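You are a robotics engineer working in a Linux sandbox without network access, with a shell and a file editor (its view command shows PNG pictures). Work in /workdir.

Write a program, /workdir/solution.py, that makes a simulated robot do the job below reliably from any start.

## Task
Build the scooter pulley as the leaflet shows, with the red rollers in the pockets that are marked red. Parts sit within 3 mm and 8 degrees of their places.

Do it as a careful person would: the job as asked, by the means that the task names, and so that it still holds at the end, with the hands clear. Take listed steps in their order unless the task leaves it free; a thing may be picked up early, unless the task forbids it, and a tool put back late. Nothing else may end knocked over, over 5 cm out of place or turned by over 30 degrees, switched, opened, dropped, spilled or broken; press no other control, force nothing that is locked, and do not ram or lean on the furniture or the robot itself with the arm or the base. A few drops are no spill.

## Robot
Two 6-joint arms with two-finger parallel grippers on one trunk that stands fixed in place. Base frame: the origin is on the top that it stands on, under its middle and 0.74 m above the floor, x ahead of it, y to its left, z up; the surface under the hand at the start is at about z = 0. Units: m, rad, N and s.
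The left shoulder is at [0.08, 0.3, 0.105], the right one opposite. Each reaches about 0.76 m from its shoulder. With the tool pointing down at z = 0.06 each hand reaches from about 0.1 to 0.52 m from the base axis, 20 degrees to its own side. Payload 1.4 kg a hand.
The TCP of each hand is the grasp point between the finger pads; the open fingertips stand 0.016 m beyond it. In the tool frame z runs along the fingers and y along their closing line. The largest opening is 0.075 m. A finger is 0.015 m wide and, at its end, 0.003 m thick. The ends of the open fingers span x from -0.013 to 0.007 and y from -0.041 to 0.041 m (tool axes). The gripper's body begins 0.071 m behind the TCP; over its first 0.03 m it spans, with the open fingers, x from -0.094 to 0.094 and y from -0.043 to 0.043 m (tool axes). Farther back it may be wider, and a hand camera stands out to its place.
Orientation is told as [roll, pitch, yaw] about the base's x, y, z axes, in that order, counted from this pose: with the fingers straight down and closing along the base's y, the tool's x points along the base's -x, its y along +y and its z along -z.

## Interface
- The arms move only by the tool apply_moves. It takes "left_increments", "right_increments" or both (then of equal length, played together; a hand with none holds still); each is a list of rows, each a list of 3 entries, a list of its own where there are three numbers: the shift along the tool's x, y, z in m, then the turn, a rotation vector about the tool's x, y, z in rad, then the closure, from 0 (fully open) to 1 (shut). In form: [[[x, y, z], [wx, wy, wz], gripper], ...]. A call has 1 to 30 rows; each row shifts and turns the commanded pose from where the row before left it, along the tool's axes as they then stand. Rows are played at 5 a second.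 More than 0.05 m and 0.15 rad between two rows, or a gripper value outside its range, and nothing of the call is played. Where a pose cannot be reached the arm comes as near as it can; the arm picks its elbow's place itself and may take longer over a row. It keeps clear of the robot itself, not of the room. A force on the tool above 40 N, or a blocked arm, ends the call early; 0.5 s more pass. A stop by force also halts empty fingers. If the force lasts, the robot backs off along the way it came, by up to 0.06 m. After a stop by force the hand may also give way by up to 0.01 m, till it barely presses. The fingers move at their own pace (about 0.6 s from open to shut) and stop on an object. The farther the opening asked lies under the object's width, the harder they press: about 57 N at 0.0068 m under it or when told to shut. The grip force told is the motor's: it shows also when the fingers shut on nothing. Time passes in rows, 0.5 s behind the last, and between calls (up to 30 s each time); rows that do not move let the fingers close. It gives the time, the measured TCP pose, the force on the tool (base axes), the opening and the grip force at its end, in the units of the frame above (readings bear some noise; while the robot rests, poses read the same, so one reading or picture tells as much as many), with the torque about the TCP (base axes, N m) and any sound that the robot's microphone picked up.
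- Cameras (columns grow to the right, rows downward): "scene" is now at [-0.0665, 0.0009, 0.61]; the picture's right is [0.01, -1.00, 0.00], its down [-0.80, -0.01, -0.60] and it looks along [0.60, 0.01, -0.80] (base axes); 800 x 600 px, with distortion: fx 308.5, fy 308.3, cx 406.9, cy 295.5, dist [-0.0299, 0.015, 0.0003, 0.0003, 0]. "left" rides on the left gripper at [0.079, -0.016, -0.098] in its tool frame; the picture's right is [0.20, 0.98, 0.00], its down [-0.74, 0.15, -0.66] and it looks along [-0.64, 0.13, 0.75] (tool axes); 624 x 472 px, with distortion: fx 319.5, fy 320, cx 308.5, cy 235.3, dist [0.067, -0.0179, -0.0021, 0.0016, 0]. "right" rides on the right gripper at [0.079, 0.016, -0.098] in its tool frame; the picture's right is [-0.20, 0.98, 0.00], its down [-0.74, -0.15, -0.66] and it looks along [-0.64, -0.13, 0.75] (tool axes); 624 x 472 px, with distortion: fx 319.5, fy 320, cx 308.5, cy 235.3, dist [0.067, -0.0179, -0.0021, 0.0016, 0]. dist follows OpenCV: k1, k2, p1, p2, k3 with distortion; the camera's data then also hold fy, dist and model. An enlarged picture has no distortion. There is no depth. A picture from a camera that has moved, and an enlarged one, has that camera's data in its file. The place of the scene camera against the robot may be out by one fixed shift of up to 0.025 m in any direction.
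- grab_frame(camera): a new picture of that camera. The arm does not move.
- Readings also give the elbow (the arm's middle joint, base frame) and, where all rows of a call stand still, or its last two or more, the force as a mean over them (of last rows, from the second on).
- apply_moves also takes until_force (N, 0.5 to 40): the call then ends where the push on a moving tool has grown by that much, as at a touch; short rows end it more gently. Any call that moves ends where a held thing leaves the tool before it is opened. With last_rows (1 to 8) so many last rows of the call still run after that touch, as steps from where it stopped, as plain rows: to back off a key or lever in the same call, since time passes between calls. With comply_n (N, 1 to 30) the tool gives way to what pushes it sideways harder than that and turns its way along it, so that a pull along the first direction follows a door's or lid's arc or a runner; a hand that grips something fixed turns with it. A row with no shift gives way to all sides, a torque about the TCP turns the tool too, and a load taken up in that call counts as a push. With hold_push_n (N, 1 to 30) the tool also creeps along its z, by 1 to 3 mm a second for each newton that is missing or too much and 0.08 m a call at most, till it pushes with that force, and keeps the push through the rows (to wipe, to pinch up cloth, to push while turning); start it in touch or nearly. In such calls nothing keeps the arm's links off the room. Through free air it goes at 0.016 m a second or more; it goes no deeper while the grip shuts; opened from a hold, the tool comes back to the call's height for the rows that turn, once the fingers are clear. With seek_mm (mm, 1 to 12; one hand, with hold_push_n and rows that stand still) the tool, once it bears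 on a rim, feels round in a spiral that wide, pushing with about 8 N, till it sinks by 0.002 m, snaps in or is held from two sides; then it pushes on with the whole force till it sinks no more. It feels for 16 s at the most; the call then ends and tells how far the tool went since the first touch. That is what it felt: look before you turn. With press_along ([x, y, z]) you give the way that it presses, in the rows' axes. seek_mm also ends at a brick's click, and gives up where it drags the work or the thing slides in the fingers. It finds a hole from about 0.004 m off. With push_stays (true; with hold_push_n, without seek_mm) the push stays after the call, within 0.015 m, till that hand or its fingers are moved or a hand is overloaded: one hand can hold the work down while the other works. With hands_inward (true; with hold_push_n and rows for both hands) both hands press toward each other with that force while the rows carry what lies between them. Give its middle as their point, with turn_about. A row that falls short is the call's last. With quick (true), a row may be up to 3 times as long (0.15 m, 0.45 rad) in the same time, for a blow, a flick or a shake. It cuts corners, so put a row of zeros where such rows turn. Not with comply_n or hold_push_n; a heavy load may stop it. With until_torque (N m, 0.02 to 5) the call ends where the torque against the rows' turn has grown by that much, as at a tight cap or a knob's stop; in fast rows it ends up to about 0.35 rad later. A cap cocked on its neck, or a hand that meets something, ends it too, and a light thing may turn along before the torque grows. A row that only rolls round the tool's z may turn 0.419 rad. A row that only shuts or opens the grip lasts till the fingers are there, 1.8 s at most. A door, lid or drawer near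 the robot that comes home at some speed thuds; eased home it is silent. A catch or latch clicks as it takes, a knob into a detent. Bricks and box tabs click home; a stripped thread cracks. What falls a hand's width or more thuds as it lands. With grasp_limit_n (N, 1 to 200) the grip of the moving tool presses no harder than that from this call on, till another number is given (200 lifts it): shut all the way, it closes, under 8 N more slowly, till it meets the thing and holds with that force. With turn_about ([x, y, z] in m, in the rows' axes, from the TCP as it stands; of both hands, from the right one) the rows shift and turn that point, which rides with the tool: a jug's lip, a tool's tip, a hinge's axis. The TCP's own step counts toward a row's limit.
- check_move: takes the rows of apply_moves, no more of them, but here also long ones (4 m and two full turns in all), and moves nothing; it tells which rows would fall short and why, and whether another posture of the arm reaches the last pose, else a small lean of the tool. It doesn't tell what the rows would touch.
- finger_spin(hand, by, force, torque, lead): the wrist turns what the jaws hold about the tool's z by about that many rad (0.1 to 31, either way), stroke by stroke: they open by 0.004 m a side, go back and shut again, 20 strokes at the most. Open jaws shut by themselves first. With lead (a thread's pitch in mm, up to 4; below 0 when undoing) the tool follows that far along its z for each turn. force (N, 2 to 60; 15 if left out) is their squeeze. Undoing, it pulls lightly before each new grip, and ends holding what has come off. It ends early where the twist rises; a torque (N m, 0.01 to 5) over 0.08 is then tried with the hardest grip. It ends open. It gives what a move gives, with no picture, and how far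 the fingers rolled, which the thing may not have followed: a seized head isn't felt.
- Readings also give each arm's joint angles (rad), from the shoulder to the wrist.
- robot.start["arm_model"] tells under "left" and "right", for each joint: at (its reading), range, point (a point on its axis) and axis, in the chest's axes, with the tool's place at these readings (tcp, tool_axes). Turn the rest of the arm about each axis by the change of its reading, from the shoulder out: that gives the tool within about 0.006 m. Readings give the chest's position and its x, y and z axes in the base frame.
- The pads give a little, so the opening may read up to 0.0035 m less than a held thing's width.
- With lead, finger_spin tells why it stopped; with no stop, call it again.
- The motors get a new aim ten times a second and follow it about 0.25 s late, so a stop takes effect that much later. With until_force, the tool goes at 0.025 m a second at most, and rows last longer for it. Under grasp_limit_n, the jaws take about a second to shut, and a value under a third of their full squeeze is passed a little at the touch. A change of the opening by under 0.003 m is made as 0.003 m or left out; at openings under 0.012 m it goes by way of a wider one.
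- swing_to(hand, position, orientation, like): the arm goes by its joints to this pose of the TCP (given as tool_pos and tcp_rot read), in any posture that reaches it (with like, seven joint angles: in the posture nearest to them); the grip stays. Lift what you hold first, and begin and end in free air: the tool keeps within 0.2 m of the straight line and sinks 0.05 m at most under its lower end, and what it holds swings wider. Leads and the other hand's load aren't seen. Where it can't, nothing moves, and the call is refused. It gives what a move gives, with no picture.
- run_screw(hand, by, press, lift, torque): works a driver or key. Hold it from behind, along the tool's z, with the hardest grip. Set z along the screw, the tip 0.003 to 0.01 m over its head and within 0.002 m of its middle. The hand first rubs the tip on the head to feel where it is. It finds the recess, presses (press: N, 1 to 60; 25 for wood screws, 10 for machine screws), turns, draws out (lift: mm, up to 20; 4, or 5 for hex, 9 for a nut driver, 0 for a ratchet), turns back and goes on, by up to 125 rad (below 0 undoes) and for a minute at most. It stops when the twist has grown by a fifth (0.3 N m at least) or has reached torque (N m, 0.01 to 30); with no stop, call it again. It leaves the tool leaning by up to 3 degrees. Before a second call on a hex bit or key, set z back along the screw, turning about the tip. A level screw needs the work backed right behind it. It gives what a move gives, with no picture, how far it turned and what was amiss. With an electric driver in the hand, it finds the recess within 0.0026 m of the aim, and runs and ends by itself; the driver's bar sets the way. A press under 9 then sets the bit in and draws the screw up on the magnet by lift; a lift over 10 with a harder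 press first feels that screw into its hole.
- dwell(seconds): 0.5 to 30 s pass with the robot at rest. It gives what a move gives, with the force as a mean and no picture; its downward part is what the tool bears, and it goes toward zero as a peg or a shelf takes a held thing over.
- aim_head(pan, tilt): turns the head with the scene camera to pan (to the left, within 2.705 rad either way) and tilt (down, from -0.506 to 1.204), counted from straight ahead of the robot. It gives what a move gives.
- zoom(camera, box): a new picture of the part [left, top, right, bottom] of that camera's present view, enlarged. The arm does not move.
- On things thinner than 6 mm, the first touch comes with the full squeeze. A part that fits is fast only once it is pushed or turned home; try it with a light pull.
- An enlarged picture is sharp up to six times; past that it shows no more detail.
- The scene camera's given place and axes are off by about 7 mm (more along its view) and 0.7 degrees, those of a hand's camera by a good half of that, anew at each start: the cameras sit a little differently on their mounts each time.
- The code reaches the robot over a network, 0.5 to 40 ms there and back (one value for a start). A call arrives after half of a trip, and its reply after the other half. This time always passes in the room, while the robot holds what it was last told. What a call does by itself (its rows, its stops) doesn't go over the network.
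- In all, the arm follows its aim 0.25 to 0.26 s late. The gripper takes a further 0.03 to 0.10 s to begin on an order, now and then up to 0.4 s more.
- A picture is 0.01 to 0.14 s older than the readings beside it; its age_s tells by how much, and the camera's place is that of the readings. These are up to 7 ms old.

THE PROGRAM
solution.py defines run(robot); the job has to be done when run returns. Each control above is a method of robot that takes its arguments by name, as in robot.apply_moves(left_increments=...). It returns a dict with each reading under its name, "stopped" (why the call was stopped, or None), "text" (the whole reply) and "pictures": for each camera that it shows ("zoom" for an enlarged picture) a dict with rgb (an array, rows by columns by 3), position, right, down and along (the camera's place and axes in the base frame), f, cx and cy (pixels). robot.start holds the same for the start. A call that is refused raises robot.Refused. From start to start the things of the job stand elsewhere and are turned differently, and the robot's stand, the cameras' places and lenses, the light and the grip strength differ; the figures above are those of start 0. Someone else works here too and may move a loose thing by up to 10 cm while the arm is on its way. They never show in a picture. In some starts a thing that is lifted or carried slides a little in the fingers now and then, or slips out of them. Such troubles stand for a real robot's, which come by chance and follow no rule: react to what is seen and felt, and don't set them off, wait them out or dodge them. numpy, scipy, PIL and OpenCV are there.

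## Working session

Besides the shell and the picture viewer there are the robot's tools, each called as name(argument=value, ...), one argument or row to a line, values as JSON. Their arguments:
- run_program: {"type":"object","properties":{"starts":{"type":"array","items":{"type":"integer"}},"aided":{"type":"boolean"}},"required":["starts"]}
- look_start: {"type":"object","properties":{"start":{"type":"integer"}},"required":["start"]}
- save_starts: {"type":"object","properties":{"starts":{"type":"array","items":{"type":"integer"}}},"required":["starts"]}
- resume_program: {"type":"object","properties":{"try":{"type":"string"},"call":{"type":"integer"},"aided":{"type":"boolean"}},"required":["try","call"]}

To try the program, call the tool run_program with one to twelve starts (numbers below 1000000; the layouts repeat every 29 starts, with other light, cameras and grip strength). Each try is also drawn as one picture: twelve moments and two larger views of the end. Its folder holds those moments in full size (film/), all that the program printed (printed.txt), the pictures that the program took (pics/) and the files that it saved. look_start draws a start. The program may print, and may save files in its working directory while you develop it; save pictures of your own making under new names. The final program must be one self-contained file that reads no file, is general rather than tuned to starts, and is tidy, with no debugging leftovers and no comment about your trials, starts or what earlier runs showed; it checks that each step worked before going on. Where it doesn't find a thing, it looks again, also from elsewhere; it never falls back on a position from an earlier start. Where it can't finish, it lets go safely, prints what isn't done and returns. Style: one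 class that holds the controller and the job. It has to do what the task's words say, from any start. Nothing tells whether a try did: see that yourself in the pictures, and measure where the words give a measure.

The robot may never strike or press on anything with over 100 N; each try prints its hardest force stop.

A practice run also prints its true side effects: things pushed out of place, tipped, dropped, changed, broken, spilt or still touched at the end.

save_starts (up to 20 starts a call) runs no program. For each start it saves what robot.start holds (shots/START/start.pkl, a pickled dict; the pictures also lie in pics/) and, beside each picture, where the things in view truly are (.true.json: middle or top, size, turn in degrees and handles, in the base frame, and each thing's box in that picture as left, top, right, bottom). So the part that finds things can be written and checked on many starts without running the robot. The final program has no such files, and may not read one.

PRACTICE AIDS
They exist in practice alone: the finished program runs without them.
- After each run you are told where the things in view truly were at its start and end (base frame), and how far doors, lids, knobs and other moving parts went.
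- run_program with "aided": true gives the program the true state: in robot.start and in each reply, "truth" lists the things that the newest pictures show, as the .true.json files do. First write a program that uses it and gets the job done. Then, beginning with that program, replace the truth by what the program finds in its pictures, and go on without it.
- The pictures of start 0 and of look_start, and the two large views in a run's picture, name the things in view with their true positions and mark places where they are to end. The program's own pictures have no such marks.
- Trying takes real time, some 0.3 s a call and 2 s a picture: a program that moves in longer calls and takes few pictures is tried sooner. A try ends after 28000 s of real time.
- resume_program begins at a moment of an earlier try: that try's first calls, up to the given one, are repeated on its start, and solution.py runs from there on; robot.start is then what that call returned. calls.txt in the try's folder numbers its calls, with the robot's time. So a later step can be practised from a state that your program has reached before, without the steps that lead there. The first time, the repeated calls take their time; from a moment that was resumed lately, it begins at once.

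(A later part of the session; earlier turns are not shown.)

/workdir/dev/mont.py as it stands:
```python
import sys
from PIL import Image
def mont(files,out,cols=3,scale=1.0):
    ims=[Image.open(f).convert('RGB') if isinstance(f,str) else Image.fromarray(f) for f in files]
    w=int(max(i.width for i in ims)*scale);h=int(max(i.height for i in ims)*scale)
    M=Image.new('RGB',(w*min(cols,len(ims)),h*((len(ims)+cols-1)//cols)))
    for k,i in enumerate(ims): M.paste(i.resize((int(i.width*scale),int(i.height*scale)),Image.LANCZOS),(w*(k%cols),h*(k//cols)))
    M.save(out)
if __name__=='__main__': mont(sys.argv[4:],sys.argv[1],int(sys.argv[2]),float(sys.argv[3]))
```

```bash
cd /workdir && cat src/70_job.py; cat dev/tap.py dev/mk.sh
```

```text
    # ------------------------------------------------------------ picking

    def sight(self, arm, part):
        """Looks at a lying part with the hand's camera and corrects its pose."""
        kind = part.kind
        view = self.screened(self.hand_look(arm, ball_round(part.T[:3, 3], kind.size + 0.016)))
        guesses = [pose(rz(yaw) @ part.T[:3, :3], part.T[:3, 3]) for yaw in (-0.15, 0, 0.15)]
        fits = [rate(view, kind, fit) for fit in best_fit(view, kind.shape, guesses, 0.014, keep=2, height=0.003)]
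        fit = max(fits, key=lambda f: f.quality)
        level = apply(part.T, kind.shape.faces)[..., 2].min()
        other = spot(view, kind, project(view, fit.seen[:3, 3]), kind.rests, level)
        fit = other if other.quality > 1.1 * fit.quality else fit
        if fit.quality < kind.enough:
            raise RuntimeError(f"the {kind.name} is no longer where it was seen")
        part.T = fit.T

    def pick(self, plan):
        arm, part = plan.arm, plan.part
        for _ in range(3):
            self.set_gap(arm, plan.width + 0.012)
            expected = part.T @ plan.grasp
            self.travel(arm, lifted(arm.name, angles_for(arm, expected)[0], HOVER))
            self.sight(arm, part)
            plan = self.plan([arm], [part])
            if (np.abs(between(expected, part.T @ plan.grasp)) < np.repeat([0.012, 0.3], 3)).all():
                break
        else:
            raise RuntimeError(f"the pose of the {part.kind.name} is unclear")
        self.land(arm, angles_for(arm, part.T @ plan.grasp)[0])
        self.grip(arm, 0)
        taken = pose(plan.grasp[:3, :3].T, (inv(self.tool(arm)) @ part.T)[:3, 3] * [1, 0, 1])
        self.lying = [other for other in self.lying if other is not part]
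        arm.held = Record(kind=part.kind, T=taken, taken=taken, width=plan.width, source=part.T, direct=plan.direct)
        self.check_grip(arm)

    def holds(self, arm):
        return arm.held is not None and -0.004 < self.gap(arm) - arm.held.width < 0.002

    def check_grip(self, arm):
        if not self.holds(arm):
            raise RuntimeError(f"the fingers do not hold the {arm.held.kind.name}")

    def fetch(self, kind):
        """Picks up a part of this kind; gives the arm that holds it."""
        if not self.at_hand(kind):
            self.survey()
        if not self.at_hand(kind):
            self.search(kind)
        arm = self.plan(self.arms, self.at_hand(kind)).arm
        self.engage(arm)
        self.pick(self.plan([arm], self.at_hand(kind)))
        return arm

    def at_hand(self, kind):
        return [part for part in self.lying if part.kind is kind]

    def engage(self, arm):
        if self.working is self.other(arm):
            self.park(self.working)
        self.working = arm
        if not arm.calibrated:
            self.calibrate(arm)

    # ------------------------------------------------------------ measuring at the sheave

    def see_load(self, arm, view):
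        """Measures the held part, which may have slid or turned in the plane between the fingers."""
        held, flat = arm.held, pose(rx(np.pi / 2))
        view = Record(**{**vars(view), "camera": flat @ arm.eye})
        T, spreads = flat @ held.taken, dict(shift=0.0015, height=0.0004, tilt=0.012, yaw=0.04)
        guesses = [pose(rz(turn) @ T[:3, :3], T[:3, 3]) for turn in np.arange(-0.45, 0.46, 0.075)]
        fits = [fit_in_room(view, held.kind.shape, T, level_prior(T, **spreads))]
        fits += best_fit(view, held.kind.shape, [T] if held.kind.shape is RED.shape else guesses, 0.009, **spreads)
        kept, *others = [rate(view, held.kind, fit) for fit in fits]
        slid = max(others, key=lambda fit: fit.quality)
        if slid.quality > max(1.1 * kept.quality, held.kind.enough):
            held.taken, kept = inv(flat) @ slid.T, slid
        held.T = inv(flat) @ kept.T
        return kept

    def see_sheave(self, view, covers=()):
        """Corrects the poses of the sheave and of the plate on it; the parts built in and the covers hide some of them."""
        whole = joined(self.sheave_shape, *self.solids([*self.built, *covers]))
        level = levelled(self.sheave, BOARD_TOP)
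        fit, = best_fit(view, whole, [level], 0.007, tilt=0.01, yaw=0.05)
        if fit.share < 0.55:
            fit = max(fit, best_slide(view, whole, level, 0.02), key=lambda f: f.share)
        if fit.share < 0.4:
            raise RuntimeError("the sheave is no longer where it was seen")
        self.sheave, plate = fit.T, self.plate()
        others = [part for part in self.built if part is not plate]
        view.screens = np.r_[view.screens, apply(fit.seen, joined(self.sheave_shape, *self.solids(others)).faces)]
        if plate:
            covered = joined(PLATE.shape, *[moved(inv(plate.T), solid) for solid in self.solids(covers)])
            guesses = [self.sheave @ levelled(plate.T, PLATE_HEIGHT) @ pose(rz(yaw)) for yaw in (0, -0.035, 0.035)]
            fits = [fit_in_room(view, covered, T, level_prior(T, 0.002, 0.0003, 0.01, 0.03), 0.0008) for T in guesses]
            best = max(fits, key=lambda f: f.share)
            plate.T = inv(self.sheave) @ best.T
            view.screens = np.r_[view.screens, apply(best.seen, PLATE.shape.faces)]
        return fit

    def look_in_hand(self, arm):
        """Measures the held part and the sheave in one picture."""
        self.check_grip(arm)
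        held = arm.held
        load = ball_round(apply(self.tool(arm), held.T[:3, 3]), held.kind.size + 0.005)
        view = self.hand_look(arm, np.r_[apply(self.sheave, arc(0.054, 0.024, count=12)), load])
        seen = self.see_load(arm, view).seen
        view.screens = np.r_[view.screens, apply(seen, held.kind.shape.faces)]
        self.see_sheave(view)

    def inspect(self, arm, place):
        """The pose, in the sheave's frame, of the part that was let go at this seat."""
        kind = place.kind
        view = self.hand_look(arm, apply(self.sheave, np.r_[arc(0.056, 0.02, count=12), arc(0.053, 0.048, count=12)]))
        self.see_sheave(view, [Record(kind=kind, T=place.home)])
        home = self.sheave @ place.home
        spreads = dict(shift=place.play[0], height=place.play[1], tilt=0.003 if kind is BOSS else 0.03, yaw=0.05)
        guesses = [shifted(home, height * UP) for height in np.arange(0, place.entry - place.home[2, 3] + 0.002, 0.002)]
        fits = [fit_in_room(view, kind.shape, home, level_prior(home, **spreads))]
        seated, *others = [rate(view, kind, fit) for fit in fits + best_fit(view, kind.shape, guesses, 0.005, **spreads)]
        stray = max(others, key=lambda fit: fit.quality)
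        fit = stray if stray.quality > 1.1 * seated.quality else seated
        if fit.quality < 0.8 * kind.enough:
            raise RuntimeError(f"the {kind.name} is not at its seat")
        return inv(self.sheave) @ fit.T

    # ------------------------------------------------------------ placing

    def choose_seat(self, arm):
        """The seat for the held part, and the part's pose over it in the sheave's frame."""
        kind = arm.held.kind
        seats = self.seats_for(kind)
        cost = self.place_costs(arm, kind, seats, inv(arm.held.T)[None], arm.held.width)[0]
        cost += self.detour(arm, self.place_poses(kind, seats, inv(arm.held.T)[None], lambda s: s.entry))[0] * (100 if self.on_posts(arm) else 0.3)
        j, k = np.unravel_index(np.argmin(cost), cost.shape)
        return (seats[j], seats[j].T @ kind.alike[k]) if arm.held.direct and cost[j, k] < np.inf else (None, None)

    def on_posts(self, arm):
        """Whether the hand holds the plate down between the posts."""
        x, y, z = self.carried_pose(arm)[:3, 3]
        return arm.held.kind is PLATE and np.hypot(x, y) < 0.008 and z < 0.04

    def over(self, arm, place, target, at):
        """The angles that hold the part at a point given in the seat's axes."""
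        T = self.sheave @ shifted(target, place.axes[:3, :3] @ at)
        angles, room = angles_for(arm, T @ inv(arm.held.T))
        if room < 0:
            raise RuntimeError(f"the {arm.held.kind.name} can't be brought to its seat as it is held")
        return angles

    def carried_pose(self, arm):
        """The held part's pose in the sheave's frame."""
        return inv(self.sheave) @ self.tool(arm) @ arm.held.T

    def lower(self, arm, place, target):
        """Sinks the part into its seat, with a few newtons at most; whether it went in."""
        if place.kind is SHOE:
            return self.slide_down(arm, place, target)
        for beyond in (0, 0.003, 0.006):
            self.move(arm, [(self.over(arm, place, target, (place.release - beyond) * UP), 0.005, None)])
            if self.carried_pose(arm)[2, 3] < place.caught:
                return True
        return False

    def slide_down(self, arm, place, target):
        """Sinks a shoe with its back leaning on the post, and toward the side where the plate's notch is.

        Where the foot comes to bear on the plate instead, it draws the notch toward the post.
        """
        def go(*points):
            self.move(arm, [(self.over(arm, place, target, at), 0.004, None) for at in points])

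        go(0.046 * UP)
        side = 0.0
        for _ in range(5):
            lean = [0.0057, np.clip(side + 1.5 * notch_offset(self.plate().T, place)[1], -0.003, 0.003)]
            go([*lean, 0.0425])
            for beyond in (0.001, 0.004, 0.007):
                go([*lean, place.release - beyond])
                self.look_in_hand(arm)
                _, aside, height = off_seat(place, target, self.carried_pose(arm))[:3]
                if height < place.caught or height > 0.046:
                    return height < place.caught
                if self.plate().T[:3, 2] @ place.axes[:3, 0] > 0.018:
                    break
            outward, notch = notch_offset(self.plate().T, place)
            if outward > 0.0005:
                lean[0] = 0.0
            if abs(notch) > 0.0007:
                lean[1] = -0.002 * np.sign(notch)
            else:
                side += 1.5 * (notch - aside)
            go([*lean, 0.036 - beyond], [*lean, 0.0425])
            self.look_in_hand(arm)
        return False

    def insert(self, arm, place, target):
        """Lines the held part up just over its seat till the picture agrees, and sinks it in."""
        plate, entry = place.kind is PLATE, place.entry * UP
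        if not self.on_posts(arm):
            self.carry(arm, raised(arm.name, self.over(arm, place, target, entry), 0.027 if plate else 0.014))
        self.look_in_hand(arm)
        if plate and not self.on_posts(arm):
            self.land(arm, raised(arm.name, self.over(arm, place, target, entry), 0.019), hop=0.008)
        for attempt in range(12):
            self.land(arm, self.over(arm, place, target, entry), 0.0004 + 0.7 * place.slack[1], 0.007 if plate else 0.013)
            self.look_in_hand(arm)
            miss = off_seat(place, target, shifted(self.carried_pose(arm), -entry))
            if (np.abs(miss) < place.slack * (1 + attempt / 12)).all() and (plate or self.lower(arm, place, target)):
                return
        raise RuntimeError(f"the {place.kind.name} does not go into its seat")

    def let_go(self, arm):
        """Takes the strain off the arm, so that the hand stays put, opens a little and draws back."""
        self.move(arm, [(self.angles(arm), 0.01, None)])
        self.grip(arm, self.gap(arm) + 0.006)
        arm.held = None
        self.move(arm, [(raised(arm.name, self.angles(arm), HOVER), 0.012, None)])

    def confirm(self, arm, place):
        """Counts the part as built in where it sits in its seat; else it is to be picked up again."""
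        self.grip(arm, 0.07)
        part = Record(kind=place.kind, T=self.inspect(arm, place), seat=place)
        self.open_seats = [s for s in self.open_seats if s is not place]
        self.built.append(part)
        if not seated(place, part.T):
            self.reopen(part)
        plate = self.plate()
        if part is plate and not all(notch_fits(plate.T, s) for s in self.seats_for(SHOE)):
            self.reopen(plate)

    def reopen(self, part):
        self.built = [other for other in self.built if other is not part]
        self.open_seats.append(part.seat)
        self.lying.append(Record(kind=part.kind, T=self.sheave @ part.T))

    def set_down(self, arm):
        """Puts the held part on the board."""
        kind, T = arm.held.kind, self.resting_pose(arm)
        self.carry(arm, raised(arm.name, angles_for(arm, T @ inv(arm.held.T))[0], 0.012))
        self.check_grip(arm)
        self.see_load(arm, self.hand_look(arm, ball_round(apply(self.tool(arm), arm.held.T[:3, 3]), kind.size + 0.015)))
        self.move(arm, [(angles_for(arm, shifted(T, -0.001 * UP) @ inv(arm.held.T))[0], 0.006, None)])
        self.lying.append(Record(kind=kind, T=pose(T[:3, :3], np.r_[apply(self.tool(arm), arm.held.T[:3, 3])[:2], T[2, 3]])))
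        self.let_go(arm)

    # ------------------------------------------------------------ the job

    def advance(self):
        """Fits the next part."""
        kind = next(kind for kind in KINDS if self.seats_for(kind))
        arm = next((arm for arm in self.arms if arm.held), None) or self.fetch(kind)
        place, target = self.choose_seat(arm)
        if place is None:
            self.set_down(arm)
            return
        self.insert(arm, place, target)
        self.let_go(arm)
        self.confirm(arm, place)

    def review(self):
        """Looks the finished pulley over; a shoe that has ridden up is to be fitted again."""
        arm = self.visit(apply(self.sheave, 0.02 * UP))
        for part in [part for part in self.built if part.kind is SHOE]:
            part.T = self.inspect(arm, part.seat)
            if not seated(part.seat, part.T):
                self.reopen(part)

    def recover(self):
        for arm in self.arms:
            if arm.held and not self.holds(arm):
                self.let_go(arm)
        if not any(arm.held for arm in self.arms):
            self.survey()

    def assemble(self):
        """Fits part after part; gives up after some tries in a row that bring no headway."""
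        trouble, most, tries = None, 0, 0
        while self.open_seats or trouble:
            if tries == 7:
                raise RuntimeError(trouble or "a part does not stay in its seat")
            try:
                if trouble:
                    self.recover()
                trouble = None
                if self.open_seats:
                    self.advance()
                if not self.open_seats:
                    self.review()
            except (RuntimeError, self.robot.Refused) as setback:
                trouble = setback
                print("Setback:", setback)
            most, tries = (len(self.built), 0) if len(self.built) > most else (most, tries + 1)

    def build(self):
        try:
            self.find_sheave()
            self.survey()
            self.assemble()
            print("The pulley is built.")
        except (RuntimeError, self.robot.Refused) as trouble:
            print("Stopped:", trouble)
            print("Not done:", ", ".join(s.kind.name for s in self.open_seats))
        for arm in self.arms:
            if arm.held:
                self.set_down(arm)
        self.park_both()


def run(robot):
    PulleyBuilder(robot).build()
# ---- development tap
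import pickle, time, traceback
np.set_printoptions(precision=2,suppress=True,linewidth=200)
LOG=[];FITS=[]
class Tap:
    def __init__(s,robot):
        s._r=robot;s.start=robot.start;s.Refused=robot.Refused;s.n=0;s._keep('start',{},robot.start)
    def _keep(s,name,kw,r):
        rr={k:v for k,v in r.items() if k!='pictures'};rr['pictures']={}
        for k,p in r['pictures'].items():
            p['call']=s.n
            rr['pictures'][k]={**p,'rgb':cv2.imencode('.jpg',p['rgb'][...,::-1],[cv2.IMWRITE_JPEG_QUALITY,95,cv2.IMWRITE_JPEG_SAMPLING_FACTOR,cv2.IMWRITE_JPEG_SAMPLING_FACTOR_444])[1]}
        LOG.append(dict(name=name,kw=kw,r=rr))
    def __getattr__(s,name):
        def f(**kw):
            s.n+=1
            try: r=getattr(s._r,name)(**kw)
            except s.Refused as e: print(f'[{s.n}] REFUSED',name,str(e)[:200]);LOG.append(dict(name=name,kw=kw,r=None));raise
            s._keep(name,kw,r)
            odd=[l for l in r['text'].split('\n') if not l.startswith(('clock','left_','right_','chest','head pan','left joints allow','right joints allow'))]
            if name not in('zoom','grab_frame') and (odd or r['stopped']): say('ROBOT',name,odd)
            return r
        return f
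_view_of=view_of
def view_of(p):
    v=_view_of(p);v.call=p.get('call');return v
TRACE=[];_print=print
def say(*a): TRACE.append(f'[{len(LOG)-1}] '+' '.join(str(round(float(x),2) if isinstance(x,(float,np.floating)) else x) for x in a))
def print(*a): say(*a);_print(TRACE[-1][-900:] if 'Traceback' in TRACE[-1] else TRACE[-1][:110])
def note(tag,view,name,seen,**more): FITS.append(dict(tag=tag,call=view.call,name=name,seen=seen,camera=view.camera,screens=view.screens.astype(np.float32)[:40 if tag=='rate' else None],**more))
def tapped(robot,job):
    try: job(Tap(robot))
    except Exception: print(traceback.format_exc())
    finally: open('trace.txt','w').write('\n'.join(TRACE)+'\n');pickle.dump((LOG,FITS),open('log2.pkl','wb'))
_rate=rate
def rate(view,kind,fit):
    f=_rate(view,kind,fit)
    if view.size[0]<700 and f.count: note('rate',view,kind.name,f.seen,q=f.quality,share=f.share)
    return f
MM=np.array([1e3]*3+[57.3]*3)

def after(name):
    def deco(g):
        f=getattr(PulleyBuilder,name)
        def w(self,*a,**k):
            r=f(self,*a,**k);g(self,r,*a,**k);return r
        setattr(PulleyBuilder,name,w)
    return deco
D=Record(place=None,target=None,q=0,sq=0)
def r1(x): return str((np.asarray(x)).round(1).tolist()).replace(' ','')
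def pl(b):
    p=b.plate();return '' if not p else 'plate '+r1(off_seat(p.seat,p.seat.home,p.T)*MM)+' notch '+r1(notch_offset(p.T,D.place)*1e3)
@after('see_sheave')
def _(b,f,view,*a): note('see',view,'sheave',f.seen,q=f.share,share=f.share);D.sq=f.share;D.view=view
@after('see_load')
def _(b,f,arm,view): note('load',view,arm.held.kind.name,f.seen,q=f.quality);D.q=f.quality
@after('pick')
def _(b,r,plan): D.t0=plan.arm.held.T;say('== picked',plan.part.kind.name,plan.arm.name,'' if plan.direct else 'RELAY','cost',plan.cost,'gap',b.gap(plan.arm)*1e3,'at',r1(D.t0[:3,3]*1e3),'t',b.state['clock'])
@after('choose_seat')
def _(b,r,arm): D.place,D.target=r
@after('look_in_hand')
def _(b,r,arm):
    T=arm.held.T;say('  miss',r1(off_seat(D.place,D.target,b.carried_pose(arm))*MM),'q',D.sq,D.q,'held',r1(np.r_[(T-D.t0)[:3,3],rotvec(T[:3,:3]@D.t0[:3,:3].T)]*MM),'SLID'*(arm.held.taken is not D.t0),pl(b))
@after('lower')
def _(b,r,arm,place,target): say('  lower',r,r1(off_seat(place,target,b.carried_pose(arm))*MM),b.state[arm.name+'_contact_force'])
@after('inspect')
def _(b,T,arm,place):
    qs=[f['q'] for f in FITS if f['tag']=='rate' and f['call']==D.view.call]
    note('seat',D.view,place.kind.name,inv(D.view.camera)@b.sheave@T,q=max(qs));say('  seat',seated(place,T),r1(off_seat(place,place.home,T)*MM),D.sq,np.round(qs,2),pl(b))
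@after('survey')
def _(b,r): say('survey',' '.join(f'{p.kind.name[:3]}{getattr(p,"quality",0):.2f}' for p in b.lying))
def run(robot): tapped(robot,lambda r:PulleyBuilder(r).build())

@after('skim')
def _(b,w,arm,*a):
    if w is None: say('  noskim')
#!/bin/sh
cd /workdir; cat src/*.py dev/tap.py "$@" > solution.py; python -m py_compile solution.py
python dev/lint.py
```

```bash
cd /workdir && ls runs | tail -12; for s in 3 4 5 9 16; do echo "--- $s"; f=$(ls -d runs/*018*start${s} runs/*018*_${s} 2>/dev/null | head -1); grep -E "picked (ramp|guide)|seat .*plate" $f/trace.txt | cut -c1-170 | head -12; done; cat dev/tr.sh
```

```text
015_start2
015_start3
016_start2
017_start0
017_start2
017_start3
018_start16
018_start3
018_start4
018_start5
018_start6
018_start9
--- 3
[185] == picked ramp plate left  cost 0.6 gap 25.2 at [-6.9,-0.0,23.7] t 327.9
[208] == picked guide shoe left  cost 0.51 gap 15.2 at [-3.7,0.0,16.3] t 367.6
[226]   seat True [2.3,-0.4,35.5,0.7,0.1,-0.2] 0.78 [0.72 0.7  0.71 0.72] plate [0.2,-0.6,28.4,0.2,-0.1,-0.2] notch [-0.6,-0.0]
[233] == picked guide shoe left  cost 0.89 gap 15.2 at [-4.6,0.0,15.9] t 404.5
[251]   seat True [2.8,-0.4,33.4,-0.6,0.8,0.5] 0.76 [0.83 0.78 0.8  0.81] plate [-0.5,-0.6,27.6,-0.1,0.1,-0.1] notch [-0.5,-0.7]
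[257] == picked guide shoe left RELAY cost 4.66 gap 12.2 at [-4.7,-0.0,12.9] t 451.9
[270] == picked guide shoe left  cost 0.64 gap 15.2 at [-3.8,-0.0,13.1] t 475.8
[356]   seat True [3.0,0.4,33.9,1.0,-0.4,0.5] 0.76 [0.67 0.68 0.63 0.61] plate [0.4,-0.6,28.1,0.1,-0.1,-2.7] notch [0.2,-1.3]
[359]   seat True [2.3,-0.2,34.0,0.0,0.2,0.1] 0.78 [0.85 0.89 0.78 0.8 ] plate [0.2,-1.1,27.4,0.0,0.0,-0.7] notch [0.9,0.2]
[360]   seat True [3.1,-0.5,33.3,-0.8,0.2,0.2] 0.78 [0.85 0.84 0.83 0.79] plate [0.2,-1.1,27.3,0.1,-0.0,1.3] notch [0.9,1.6]
[361]   seat True [3.2,0.4,33.5,-0.2,-0.5,0.1] 0.78 [0.61 0.63 0.58 0.57] plate [0.2,-1.1,27.3,0.0,-0.0,-0.8] notch [0.9,0.2]
--- 4
[189] == picked ramp plate left  cost 0.18 gap 25.2 at [-5.7,0.0,22.0] t 339.9
[210] == picked guide shoe left  cost 0.52 gap 15.0 at [-5.1,-0.0,15.8] t 378.5
[226]   seat True [2.5,-0.0,34.8,2.1,0.1,1.6] 0.77 [0.63 0.62 0.61 0.61] plate [-0.6,-0.3,27.6,-0.3,0.3,0.0] notch [0.5,-0.4]
[232] == picked guide shoe left  cost 0.24 gap 15.0 at [-5.6,-0.0,15.5] t 409.9
[247]   seat True [2.6,0.2,33.6,-0.5,0.6,-0.2] 0.79 [0.45 0.41 0.44 0.41] plate [-1.6,-0.3,27.2,-0.1,0.2,0.4] notch [-1.6,-0.0]
[254] == picked guide shoe left  cost 0.67 gap 15.0 at [-4.8,-0.0,14.8] t 452.6
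[271]   seat True [2.9,-0.2,34.1,-1.3,0.7,-0.1] 0.78 [0.69 0.7  0.67 0.74] plate [0.0,-0.5,27.6,0.1,-0.0,-3.2] notch [-0.5,-2.0]
[274]   seat True [3.1,0.1,33.3,1.1,-0.5,-0.8] 0.78 [0.64 0.64 0.55 0.54] plate [-0.1,-0.5,27.5,0.2,0.2,-0.7] notch [-0.4,-0.2]
[275]   seat True [3.0,-0.5,33.4,0.1,-0.9,0.0] 0.77 [0.63 0.66 0.55 0.67] plate [-0.1,-0.5,27.5,0.2,0.2,0.6] notch [-0.4,0.7]
[276]   seat True [2.6,0.0,33.6,1.7,0.1,-1.6] 0.77 [0.78 0.77 0.84 0.76] plate [-0.1,-0.5,27.5,0.2,0.2,-0.5] notch [-0.4,-0.0]
--- 5
[176] == picked ramp plate left  cost 1.22 gap 24.8 at [-9.7,-0.0,24.3] t 303.2
[202] == picked guide shoe left  cost 0.47 gap 15.0 at [-5.2,-0.0,15.6] t 356.4
[217]   seat True [3.1,0.2,34.2,-0.7,0.4,0.7] 0.67 [0.49 0.49 0.49 0.47] plate [0.4,-0.5,27.6,-0.2,0.0,0.6] notch [-0.7,0.3]
[224] == picked guide shoe left  cost 1.12 gap 15.0 at [-5.1,0.0,16.4] t 392.0
[241]   seat True [2.3,-0.2,33.7,-0.2,-1.4,0.2] 0.66 [0.74 0.78 0.71 0.7 ] plate [-0.8,-0.3,27.7,-0.1,-0.1,-0.6] notch [-0.8,-0.7]
[248] == picked guide shoe left  cost 2.13 gap 15.0 at [-6.0,0.0,15.3] t 426.7
--- 9
[197] == picked ramp plate left  cost 0.3 gap 25.5 at [-6.1,-0.0,21.5] t 324.9
[223] == picked guide shoe left  cost 0.11 gap 15.1 at [-4.0,-0.0,16.5] t 367.5
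[238]   seat True [1.8,-0.0,34.6,1.5,1.3,0.7] 0.77 [0.64 0.61 0.62 0.6 ] plate [0.1,0.1,27.9,0.2,-0.1,0.2] notch [-0.2,0.2]
[244] == picked guide shoe left  cost 0.46 gap 15.1 at [-4.9,-0.0,15.5] t 397.9
[267]   seat True [2.8,0.2,34.1,-1.2,0.2,0.7] 0.8 [0.48 0.48 0.48 0.48] plate [-0.5,-0.1,27.3,0.0,0.0,0.0] notch [-0.5,-0.0]
[274] == picked guide shoe left  cost 0.7 gap 15.1 at [-4.4,0.0,16.4] t 448.8
[294]   seat True [2.7,0.2,34.2,-0.7,0.8,1.1] 0.77 [0.74 0.76 0.73 0.72] plate [0.8,-0.2,27.7,-0.0,-0.2,2.0] notch [-0.6,0.8]
[297]   seat True [2.3,0.9,33.2,0.5,0.2,0.1] 0.79 [0.71 0.67 0.73 0.62] plate [0.7,-0.2,27.7,0.1,0.1,2.2] notch [-0.5,1.0]
[298]   seat True [3.4,-0.0,33.4,-0.0,-0.2,0.9] 0.79 [0.67 0.62 0.63 0.55] plate [0.8,-0.2,27.6,0.1,0.1,2.0] notch [-0.5,0.8]
[299]   seat True [2.6,0.2,34.1,-0.5,0.6,1.0] 0.79 [0.77 0.78 0.75 0.73] plate [0.8,-0.2,27.6,0.1,0.1,2.8] notch [-0.6,1.4]
--- 16
[179] == picked ramp plate right  cost 0.16 gap 25.4 at [-5.2,0.0,22.6] t 311.3
[201] == picked guide shoe right  cost 0.88 gap 15.2 at [-5.2,-0.0,16.2] t 350.3
[219]   seat True [2.5,0.1,33.5,1.0,1.1,-0.8] 0.74 [0.71 0.73 0.7  0.64] plate [-0.0,-0.6,27.7,0.1,0.1,-0.9] notch [-0.6,-0.3]
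[225] == picked guide shoe right  cost 3.92 gap 15.2 at [-5.4,-0.0,16.1] t 391.4
[245]   seat True [1.9,-0.2,33.4,0.7,0.1,-0.5] 0.7 [0.33 0.39 0.34 0.27] plate [-2.5,0.5,27.8,-0.1,-0.0,-1.0] notch [-2.5,-0.2]
[257] == picked guide shoe right  cost 0.85 gap 15.2 at [-4.7,-0.0,16.4] t 451.0
[309]   seat True [3.7,-0.3,32.9,-0.7,-0.8,-0.2] 0.75 [0.61 0.62 0.61 0.56] plate [-0.7,0.4,28.0,0.2,0.1,-0.0] notch [-0.0,-0.9]
[312]   seat True [3.2,0.2,34.2,0.6,-0.4,0.2] 0.69 [0.75 0.74 0.72 0.73] plate [-1.0,-0.0,27.5,-0.0,-0.0,2.7] notch [0.5,1.0]
[313]   seat True [3.0,-0.1,33.4,-1.1,1.2,-0.2] 0.7 [0.79 0.78 0.77 0.72] plate [-1.0,-0.0,27.4,-0.0,0.1,2.4] notch [0.5,0.8]
[314]   seat True [4.0,-0.2,32.8,-0.5,-0.9,0.0] 0.71 [0.62 0.56 0.52 0.5 ] plate [-1.0,-0.0,27.4,-0.0,0.1,0.5] notch [0.6,-0.5]
#!/bin/sh
# tr.sh run start from to
awk -v a=$3 -v b=$4 '{n=substr($1,2)+0} n>=a&&n<=b' /workdir/runs/0$1_start$2/trace.txt | sed 's/ held.*plate/ plate/' | cut -c1-170
```

```bash
cd /workdir && dev/tr.sh 18 3 270 320; echo; dev/tr.sh 18 4 232 272; echo;  dev/tr.sh 18 16 225 290
```

```text
bash: dev/tr.sh: Permission denied
bash: dev/tr.sh: Permission denied
bash: dev/tr.sh: Permission denied
```

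```bash
cd /workdir && chmod +x dev/*.sh; dev/tr.sh 18 3 270 320; echo; dev/tr.sh 18 4 232 272; echo;  dev/tr.sh 18 16 225 290
```

```text
[270] == picked guide shoe left  cost 0.64 gap 15.2 at [-3.8,-0.0,13.1] t 475.8
[274]   miss [1.2,2.4,65.9,0.7,-0.0,0.6] q 0.75 0.79 plate [0.0,-0.7,27.6,-0.2,-0.0,0.1] notch [0.6,0.5]
[278]   miss [0.1,0.8,50.9,-0.2,0.4,-0.2] q 0.77 0.84 plate [0.0,-0.8,27.6,-0.5,0.0,0.2] notch [0.7,0.5]
[280]   miss [0.3,0.3,52.6,0.1,0.1,0.2] q 0.76 0.82 plate [0.0,-0.7,27.6,-0.5,-0.0,0.0] notch [0.6,0.4]
[284]   miss [3.9,-0.2,36.8,-0.4,-0.3,0.5] q 0.76 0.78 plate [0.3,-0.8,28.1,1.6,-1.2,0.7] notch [0.5,1.1]
[286]   miss [4.1,-0.4,45.0,0.0,0.2,0.3] q 0.75 0.8 plate [0.5,-0.5,27.9,-0.3,-0.0,0.7] notch [0.2,1.1]
[289]   miss [3.8,0.1,36.8,0.1,0.2,0.2] q 0.78 0.78 plate [0.5,-0.6,28.1,1.9,-1.3,0.5] notch [0.3,1.1]
[291]   miss [4.1,-0.4,45.1,0.2,0.2,0.1] q 0.75 0.81 plate [0.6,-0.4,27.8,-0.3,-0.1,0.9] notch [0.1,1.3]
[294]   miss [3.9,0.4,36.7,-0.3,-0.1,0.3] q 0.76 0.83 plate [0.6,-0.5,28.1,1.7,-1.2,0.4] notch [0.1,1.1]
[296]   miss [4.1,-0.3,44.6,-0.2,-0.3,-0.0] q 0.75 0.81 plate [0.6,-0.5,27.8,-0.4,-0.0,0.9] notch [0.1,1.4]
[299]   miss [3.9,0.0,36.8,-0.4,-0.1,0.1] q 0.77 0.81 plate [0.6,-0.6,28.1,1.8,-1.2,1.2] notch [0.2,1.7]
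[301]   miss [4.0,-0.5,44.7,0.4,-0.3,-0.2] q 0.75 0.84 plate [0.6,-0.5,27.8,-0.4,-0.0,0.9] notch [0.2,1.4]
[304]   miss [4.0,0.4,36.6,-0.0,0.2,0.2] q 0.78 0.81 plate [0.5,-0.6,28.1,1.7,-1.2,0.5] notch [0.2,1.1]
[306]   miss [4.1,-0.4,44.9,-0.1,0.1,0.1] q 0.76 0.8 plate [0.5,-0.5,27.8,-0.4,-0.1,0.7] notch [0.2,1.2]
[306]   lower False [4.1,-0.4,44.9,-0.1,0.1,0.1] [-0.9, 0.9, -0.1]
[309]   miss [0.0,0.4,52.7,0.0,0.0,-0.1] q 0.77 0.77 plate [0.6,-0.5,27.8,-0.2,-0.1,0.6] notch [0.2,1.2]
[313]   miss [4.0,0.3,36.6,-0.2,-0.1,0.0] q 0.78 0.85 plate [0.5,-0.7,28.1,2.0,-1.4,0.6] notch [0.3,1.2]
[315]   miss [4.4,-0.5,48.5,-0.2,0.1,0.0] q 0.76 0.81 plate [0.5,-0.6,27.9,-0.2,-0.1,0.8] notch [0.3,1.3]
[318]   miss [4.0,0.4,36.6,-0.0,-0.1,-0.2] q 0.78 0.83 plate [0.5,-0.7,28.1,1.8,-1.3,0.3] notch [0.4,1.0]
[320]   miss [4.1,-0.4,44.1,-0.0,-0.1,-0.3] q 0.77 0.83 plate [0.4,-0.7,27.8,-0.4,-0.1,0.3] notch [0.4,0.9]

[232] == picked guide shoe left  cost 0.24 gap 15.0 at [-5.6,-0.0,15.5] t 409.9
[236]   miss [-2.6,0.7,69.4,0.6,1.9,0.0] q 0.81 0.31 plate [-1.2,-0.2,27.6,0.1,-0.2,0.3] notch [-1.2,-0.1]
[238]   miss [0.3,-0.5,52.0,0.3,0.3,0.4] q 0.8 0.49 plate [-1.3,-0.2,27.5,0.2,-0.1,0.3] notch [-1.3,-0.0]
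[242]   miss [1.6,-0.6,32.8,0.3,0.1,-0.8] q 0.8 0.29 plate [-1.7,-0.3,27.8,0.1,1.3,2.4] notch [-1.7,1.4]
[242]   lower True [1.6,-0.6,32.8,0.3,0.1,-0.8] [-2.2, -2.0, 3.9]
[247]   seat True [2.6,0.2,33.6,-0.5,0.6,-0.2] 0.79 [0.45 0.41 0.44 0.41] plate [-1.6,-0.3,27.2,-0.1,0.2,0.4] notch [-1.6,-0.0]
[254] == picked guide shoe left  cost 0.67 gap 15.0 at [-4.8,-0.0,14.8] t 452.6
[258]   miss [-0.6,1.4,64.3,-0.1,0.0,-0.1] q 0.79 0.77 plate [-0.4,-0.4,27.7,0.0,0.3,0.4] notch [-0.2,0.8]
[260]   miss [-0.1,-1.0,52.5,-0.0,0.1,0.3] q 0.82 0.77 plate [-0.4,-0.5,27.6,0.1,0.2,0.3] notch [-0.2,0.8]
[262]   miss [-0.4,0.6,51.9,-0.1,-0.3,-0.1] q 0.82 0.77 plate [-0.4,-0.4,27.6,0.1,0.3,0.4] notch [-0.2,0.8]
[266]   miss [2.8,0.1,33.3,-0.5,0.6,-0.3] q 0.83 0.36 plate [-0.4,-0.6,28.0,-0.5,-0.2,-1.7] notch [-0.3,-0.6]
[266]   lower True [2.8,0.1,33.3,-0.5,0.6,-0.3] [1.3, 0.6, 1.6]
[271]   seat True [2.9,-0.2,34.1,-1.3,0.7,-0.1] 0.78 [0.69 0.7  0.67 0.74] plate [0.0,-0.5,27.6,0.1,-0.0,-3.2] notch [-0.5,-2.0]

[225] == picked guide shoe right  cost 3.92 gap 15.2 at [-5.4,-0.0,16.1] t 391.4
[229]   miss [3.9,0.3,64.9,0.1,-0.6,0.2] q 0.68 0.04 plate [-1.4,0.2,27.8,-0.0,-0.1,-0.7] notch [-1.4,-0.3]
[231]   miss [-0.1,0.0,53.3,-0.1,-0.1,0.4] q 0.66 0.14 plate [-1.5,0.3,27.9,-0.0,-0.1,-0.7] notch [-1.5,-0.2]
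[235]   miss [2.0,0.1,35.7,0.2,0.8,-0.4] q 0.63 0.0 plate [-1.7,0.4,28.9,0.0,3.2,-0.3] notch [-1.8,0.1]
[237]   miss [2.3,-0.2,42.5,0.2,0.5,0.2] q 0.65 0.02 plate [-1.9,0.3,28.0,-0.1,-0.1,-0.4] notch [-1.9,0.0]
[240]   miss [1.8,0.1,35.6,-0.2,0.5,-0.3] q 0.63 0.0 plate [-2.0,0.2,28.5,-0.2,2.2,-0.0] notch [-2.0,0.2]
[240]   lower True [1.8,0.1,35.6,-0.2,0.5,-0.3] [0.7, -1.0, 3.5]
[245]   seat True [1.9,-0.2,33.4,0.7,0.1,-0.5] 0.7 [0.33 0.39 0.34 0.27] plate [-2.5,0.5,27.8,-0.1,-0.0,-1.0] notch [-2.5,-0.2]
[250] survey gui0.54
[257] == picked guide shoe right  cost 0.85 gap 15.2 at [-4.7,-0.0,16.4] t 451.0
[261]   miss [-0.5,-1.0,66.1,-0.3,-1.0,-0.2] q 0.72 0.77 plate [-1.5,0.3,27.9,0.3,0.2,-1.8] notch [0.5,-2.7]
[263]   miss [-1.4,0.9,51.3,0.1,0.7,0.6] q 0.72 0.79 plate [-1.5,0.4,27.9,0.1,0.1,-1.8] notch [0.4,-2.7]
[265]   miss [-0.1,-0.1,50.3,-0.3,0.5,0.0] q 0.72 0.78 plate [-1.5,0.3,27.9,0.2,-0.0,-1.7] notch [0.5,-2.7]
[269]   miss [4.2,-0.4,36.5,0.8,0.1,0.9] q 0.72 0.8 plate [-1.2,0.4,28.3,1.7,-1.0,-1.1] notch [0.2,-2.0]
[271]   miss [4.5,-0.2,44.9,-0.1,0.4,-0.2] q 0.73 0.81 plate [-1.1,0.5,28.0,0.2,0.0,-0.5] notch [0.1,-1.6]
[274]   miss [4.3,-0.5,36.3,0.2,0.0,0.2] q 0.74 0.81 plate [-1.1,0.4,28.3,2.2,-0.9,-0.6] notch [0.2,-1.6]
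[276]   miss [4.3,0.2,43.0,0.4,0.0,-0.3] q 0.72 0.8 plate [-1.0,0.5,28.1,0.2,-0.1,-0.2] notch [0.0,-1.3]
[279]   miss [4.3,-0.5,36.3,0.1,-0.2,0.1] q 0.75 0.78 plate [-1.0,0.4,28.3,2.2,-0.9,-0.1] notch [0.1,-1.2]
[281]   miss [4.3,-0.1,42.3,-0.2,0.2,0.1] q 0.73 0.76 plate [-1.0,0.6,28.1,0.3,-0.0,-0.4] notch [-0.0,-1.4]
[284]   miss [4.2,-0.2,36.3,0.2,-0.0,0.0] q 0.74 0.77 plate [-1.0,0.4,28.3,2.4,-0.9,-0.4] notch [0.1,-1.4]
[286]   miss [4.4,0.1,41.9,0.1,0.4,-0.1] q 0.71 0.78 plate [-1.0,0.5,28.1,0.2,-0.2,-0.1] notch [0.1,-1.3]
[289]   miss [4.2,-0.4,36.5,0.1,-0.2,0.2] q 0.74 0.79 plate [-1.0,0.4,28.3,2.1,-0.8,-0.2] notch [0.1,-1.2]
```

```bash
cd /workdir && cat dev/lib.py dev/ed.py dev/stat.py; ls runs/018_start3 runs/017_start0; df -h /workdir | tail -1
```

```text
import numpy as np, cv2, pickle, json, sys, glob, os
from types import SimpleNamespace as Record
from scipy.spatial.transform import Rotation
from PIL import Image
np.set_printoptions(precision=4,suppress=True,linewidth=200)
PIXEL_MIDDLE=0.5; EDGE_NOISE=2.0
open('/tmp/all.py','w').write(''.join(open(_f).read() for _f in sorted(glob.glob('/workdir/src/*.py'))));exec(compile(open('/tmp/all.py').read(),'/tmp/all.py','exec'))
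exec(open('/workdir/dev/mont.py').read().split("if __name__")[0])
def draw(view,s,T,img=None,col=(0,255,0),screens=None,step=0.0004,up=1):
    img=cv2.resize(view.rgb,None,fx=up,fy=up,interpolation=cv2.INTER_CUBIC) if img is None else img
    p,a=seen_outline(view,s,T,screens,step)
    for u,v in (project(view,apply(T,p))+.5)*up-.5: img[int(round(v)),int(round(u))]=col
    return img
def shape_fit(build,par,free,views,poses,spreads=(0.0015,0.001,0.0006,0.0004,0.00025,0.00018),screens=None,prior=None,sd=1.0,step=0.0006,group=None,extra=None):
    """joint fit of shape parameters (mm) and poses"""
    par=dict(par);poses=list(poses);n=len(free);p0=dict(par);T0=list(poses)
    group=group or list(range(len(views)));extra=extra or [{}]*len(views)
    prior=loose(0.02,0.2) if prior is None else prior
    for spread in spreads:
      for rep in range(2):
        data=[]
        for i,v in enumerate(views):
            T=poses[group[i]]
            if i==0 or extra[i]!=extra[i-1]: s=build(**par,**extra[i]); ds=[build(**{**par,k:par[k]+1e-3},**extra[i]) for k in free]
            sigma=max(spread*v.f[0]/T[2,3],0.7);blur=1.0 if sigma<2.2 else 1.6 if sigma<5 else 3.0
            eye=inv(T)[:3,3]
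            def alll(s):
                return np.concatenate([s.lines] + [line for profile in s.barrels for line in silhouette(profile, eye)])
            L=alll(s);ln=np.linalg.norm(L[:,1]-L[:,0],axis=1);ends=np.cumsum(ln);at=np.arange(step/2,ends[-1],step);j=np.searchsorted(ends,at);t=((ends[j]-at)/ln[j])[:,None]
            P=lambda L:L[j,1]*(1-t)+L[j,0]*t
            pts=P(L);al=unit(L[j,1]-L[j,0]);there=apply(T,pts)
            k=inside(v,project(v,there),4)&(np.linalg.norm(np.cross(unit(there),al@T[:3,:3].T),axis=1)>0.25)
            k[k]=~hidden(there[k],apply(T,s.faces))
            if screens is not None and screens[i] is not None: k[k]=~hidden(there[k],screens[i])
            px,nm=pixels_and_normals(v,T,pts[k],al[k]);a,w=edge_peaks(v,blur,px,nm,3.5*sigma)
            J=np.zeros((k.sum(),n+6*len(poses)))
            for m,d in enumerate(ds): J[:,m]=((project(v,apply(T,P(alll(d))[k]))-px)*nm).sum(1)/1e-3
            for m,d in enumerate(1e-5*np.eye(6)): J[:,n+6*group[i]+m]=((project(v,apply(nudge(T,d),pts[k]))-px)*nm).sum(1)/1e-5
            data.append((J,a,w,np.full(len(J),sigma)))
        J,a,w0,sg=[np.concatenate(x) for x in zip(*data)]
        import scipy.linalg as sl
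        PR=sl.block_diag(np.eye(n)/sd**2,*[prior]*len(poses));off=np.concatenate([[par[k]-p0[k] for k in free]]+[between(A,B) for A,B in zip(T0,poses)])
        d=np.zeros(J.shape[1])
        for _ in range(8):
            gap=a-(J@d)[:,None];w=w0*np.exp(-.5*(gap/sg[:,None])**2);tot=w.sum(1);tr=tot/(tot+.25);pull=(w*gap).sum(1)/(tot+1e-9)
            H=(J.T*(tr/sg**2/4))@J+PR;d+=np.linalg.solve(H,J.T@(tr*pull/sg**2/4)-PR@(off+d))
        for m,k in enumerate(free): par[k]+=d[m]
        poses=[nudge(T,d[n+6*i:n+6*i+6]) for i,T in enumerate(poses)]
    sdv=np.sqrt(np.diag(np.linalg.inv(H)))[:n]
    print(', '.join(f'{k}={par[k]:.2f}({e:.2f})' for k,e in zip(free,sdv)),'share',tr.mean().round(3),'rms px',np.sqrt((tr*pull**2).sum()/tr.sum()).round(2))
    return par,poses
def blobs_red(view):
    x=view.rgb.astype(float);m=((x[...,0]>1.9*x[...,1])&(x[...,0]>1.9*x[...,2])&(x[...,0]>80)).astype(np.uint8)
    n,l,st,c=cv2.connectedComponentsWithStats(m);return [c[i] for i in range(1,n) if st[i,4]>30]
def load(run):
    L=pickle.load(open(glob.glob(f'/workdir/runs/{run}*/log.pkl')[0],'rb'))
    for e in L:
        for k,p in e['r']['pictures'].items():
            if p['rgb'].ndim<3: p['rgb']=cv2.imdecode(p['rgb'],1)
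            e['view']=view_of(p)
    return L

import inspect
def defaults(f): return {k:float(v.default) for k,v in inspect.signature(f).parameters.items() if k!='gap'}

def shot(s):
    st=pickle.load(open(f'/workdir/shots/{s}/start.pkl','rb'));return st,json.load(open(f'/workdir/shots/{s}/pics/000_scene.true.json'))['things']
def load2(run,start='*'):
    L,F=pickle.load(open(glob.glob(f'/workdir/runs/{int(run):03d}_*t{start}/log2.pkl')[0],'rb'));return L,F
def pic(L,n,cam=None):
    P=L[n]['r']['pictures'];p=dict(P[cam] if cam else list(P.values())[0]);p['rgb']=np.ascontiguousarray(cv2.imdecode(p['rgb'],1)[...,::-1]);v=view_of(p);v.call=n;return v
SHAPES={k.name:k.shape for k in KINDS};SHAPES['sheave']=sheave_shape((0,2,4));KIND={k.name:k for k in KINDS}
def fview(L,f):
    v=pic(L,f['call']);v.camera=f['camera'];v.screens=f['screens'].astype(float);return v
def crop(L,f,size=240,pad=1.5,lines=True):
    v=fview(L,f);s=SHAPES[f['name']];px=project(v,apply(f['seen'],s.faces.reshape(-1,3)));c=(px.min(0)+px.max(0))/2;h=np.ptp(px,axis=0).max()/2*pad;k=size/2/h
    im=cv2.warpAffine(v.rgb,np.array([[k,0,size/2-k*c[0]],[0,k,size/2-k*c[1]]]),(size,size),flags=cv2.INTER_CUBIC)
    p,a=seen_outline(v,s,f['seen'],v.screens,f['seen'][2,3]/v.f[0]/k*3)
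    for u,w in np.round((project(v,apply(f['seen'],p))-c)*k+size/2).astype(int):
        if lines and 0<=u<size and 0<=w<size: im[w,u]=(0,255,0)
    cv2.putText(im,f"{f['call']} {f['tag']} {f.get('q',0):.2f}",(2,12),0,.42,(255,255,255));return im
MM=np.array([1e3]*3+[57.3]*3)
import glob
def F(n): return glob.glob(f'/workdir/src/{n}_*.py')[0] if isinstance(n,int) else n
def sub(n,a,b):
    f=F(n);s=open(f).read();assert s.count(a)==1,(f,s.count(a),a);open(f,'w').write(s.replace(a,b))
def span(s,name):
    import re
    m=re.search(r'^( *)def '+name+r'\(',s,re.M);ind=len(m.group(1));a=m.start()
    e=re.search(r'\n\n+(?= {0,%d}\S)'%ind,s[a:]);return a,(a+e.start()+1 if e else len(s))
def put(n,name,text):
    """replace function name by text (may hold several functions); empty text deletes"""
    f=F(n);s=open(f).read();a,b=span(s,name)
    open(f,'w').write(s[:a]+text.lstrip('\n')+s[b:] if text else s[:a]+s[b:].lstrip('\n'))
def show(*names):
    s=''.join(open(f).read() for f in sorted(glob.glob('/workdir/src/*.py')))
    for name in names: a,b=span(s,name);print(s[a:b])
if __name__=='__main__':
    import sys;show(*sys.argv[1:])
import sys,glob,re
for f in sorted(glob.glob(f'/workdir/runs/{int(sys.argv[1]):03d}_*/trace.txt')):
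    out=[]
    for l in open(f):
        if '== picked' in l:
            w=l.split();out.append(' '+w[3][:2]+('R' if 'right' in w else '')+('*' if 'RELAY' in l else '')+(l.split('cost ')[1][:3] if w[3]=='guide' else '')+':')
        elif ' miss ' in l:
            z=float(l.split('[')[2].split(',')[2]);out.append('v' if 'gu' in [o for o in out if ':' in o][-1] and z<49.5 else '.')
        elif 'lower False' in l: out.append('F')
        elif 'seat False' in l: out.append('!')
        elif 'Setback' in l: out.append('S')
        elif 'noskim' in l: out.append('x')
        if 'SLID' in l and 's' not in out[-3:]: out.append('s')
    print(f.split('/')[-2],''.join(out)[:330])
runs/017_start0:
calls.txt
film
film.png
log2.pkl
pics
printed.txt
solution.py
trace.txt

runs/018_start3:
calls.txt
film
film.png
log2.pkl
pics
printed.txt
solution.py
trace.txt
/dev/vda        252G  2.5G   79G   4% /
```

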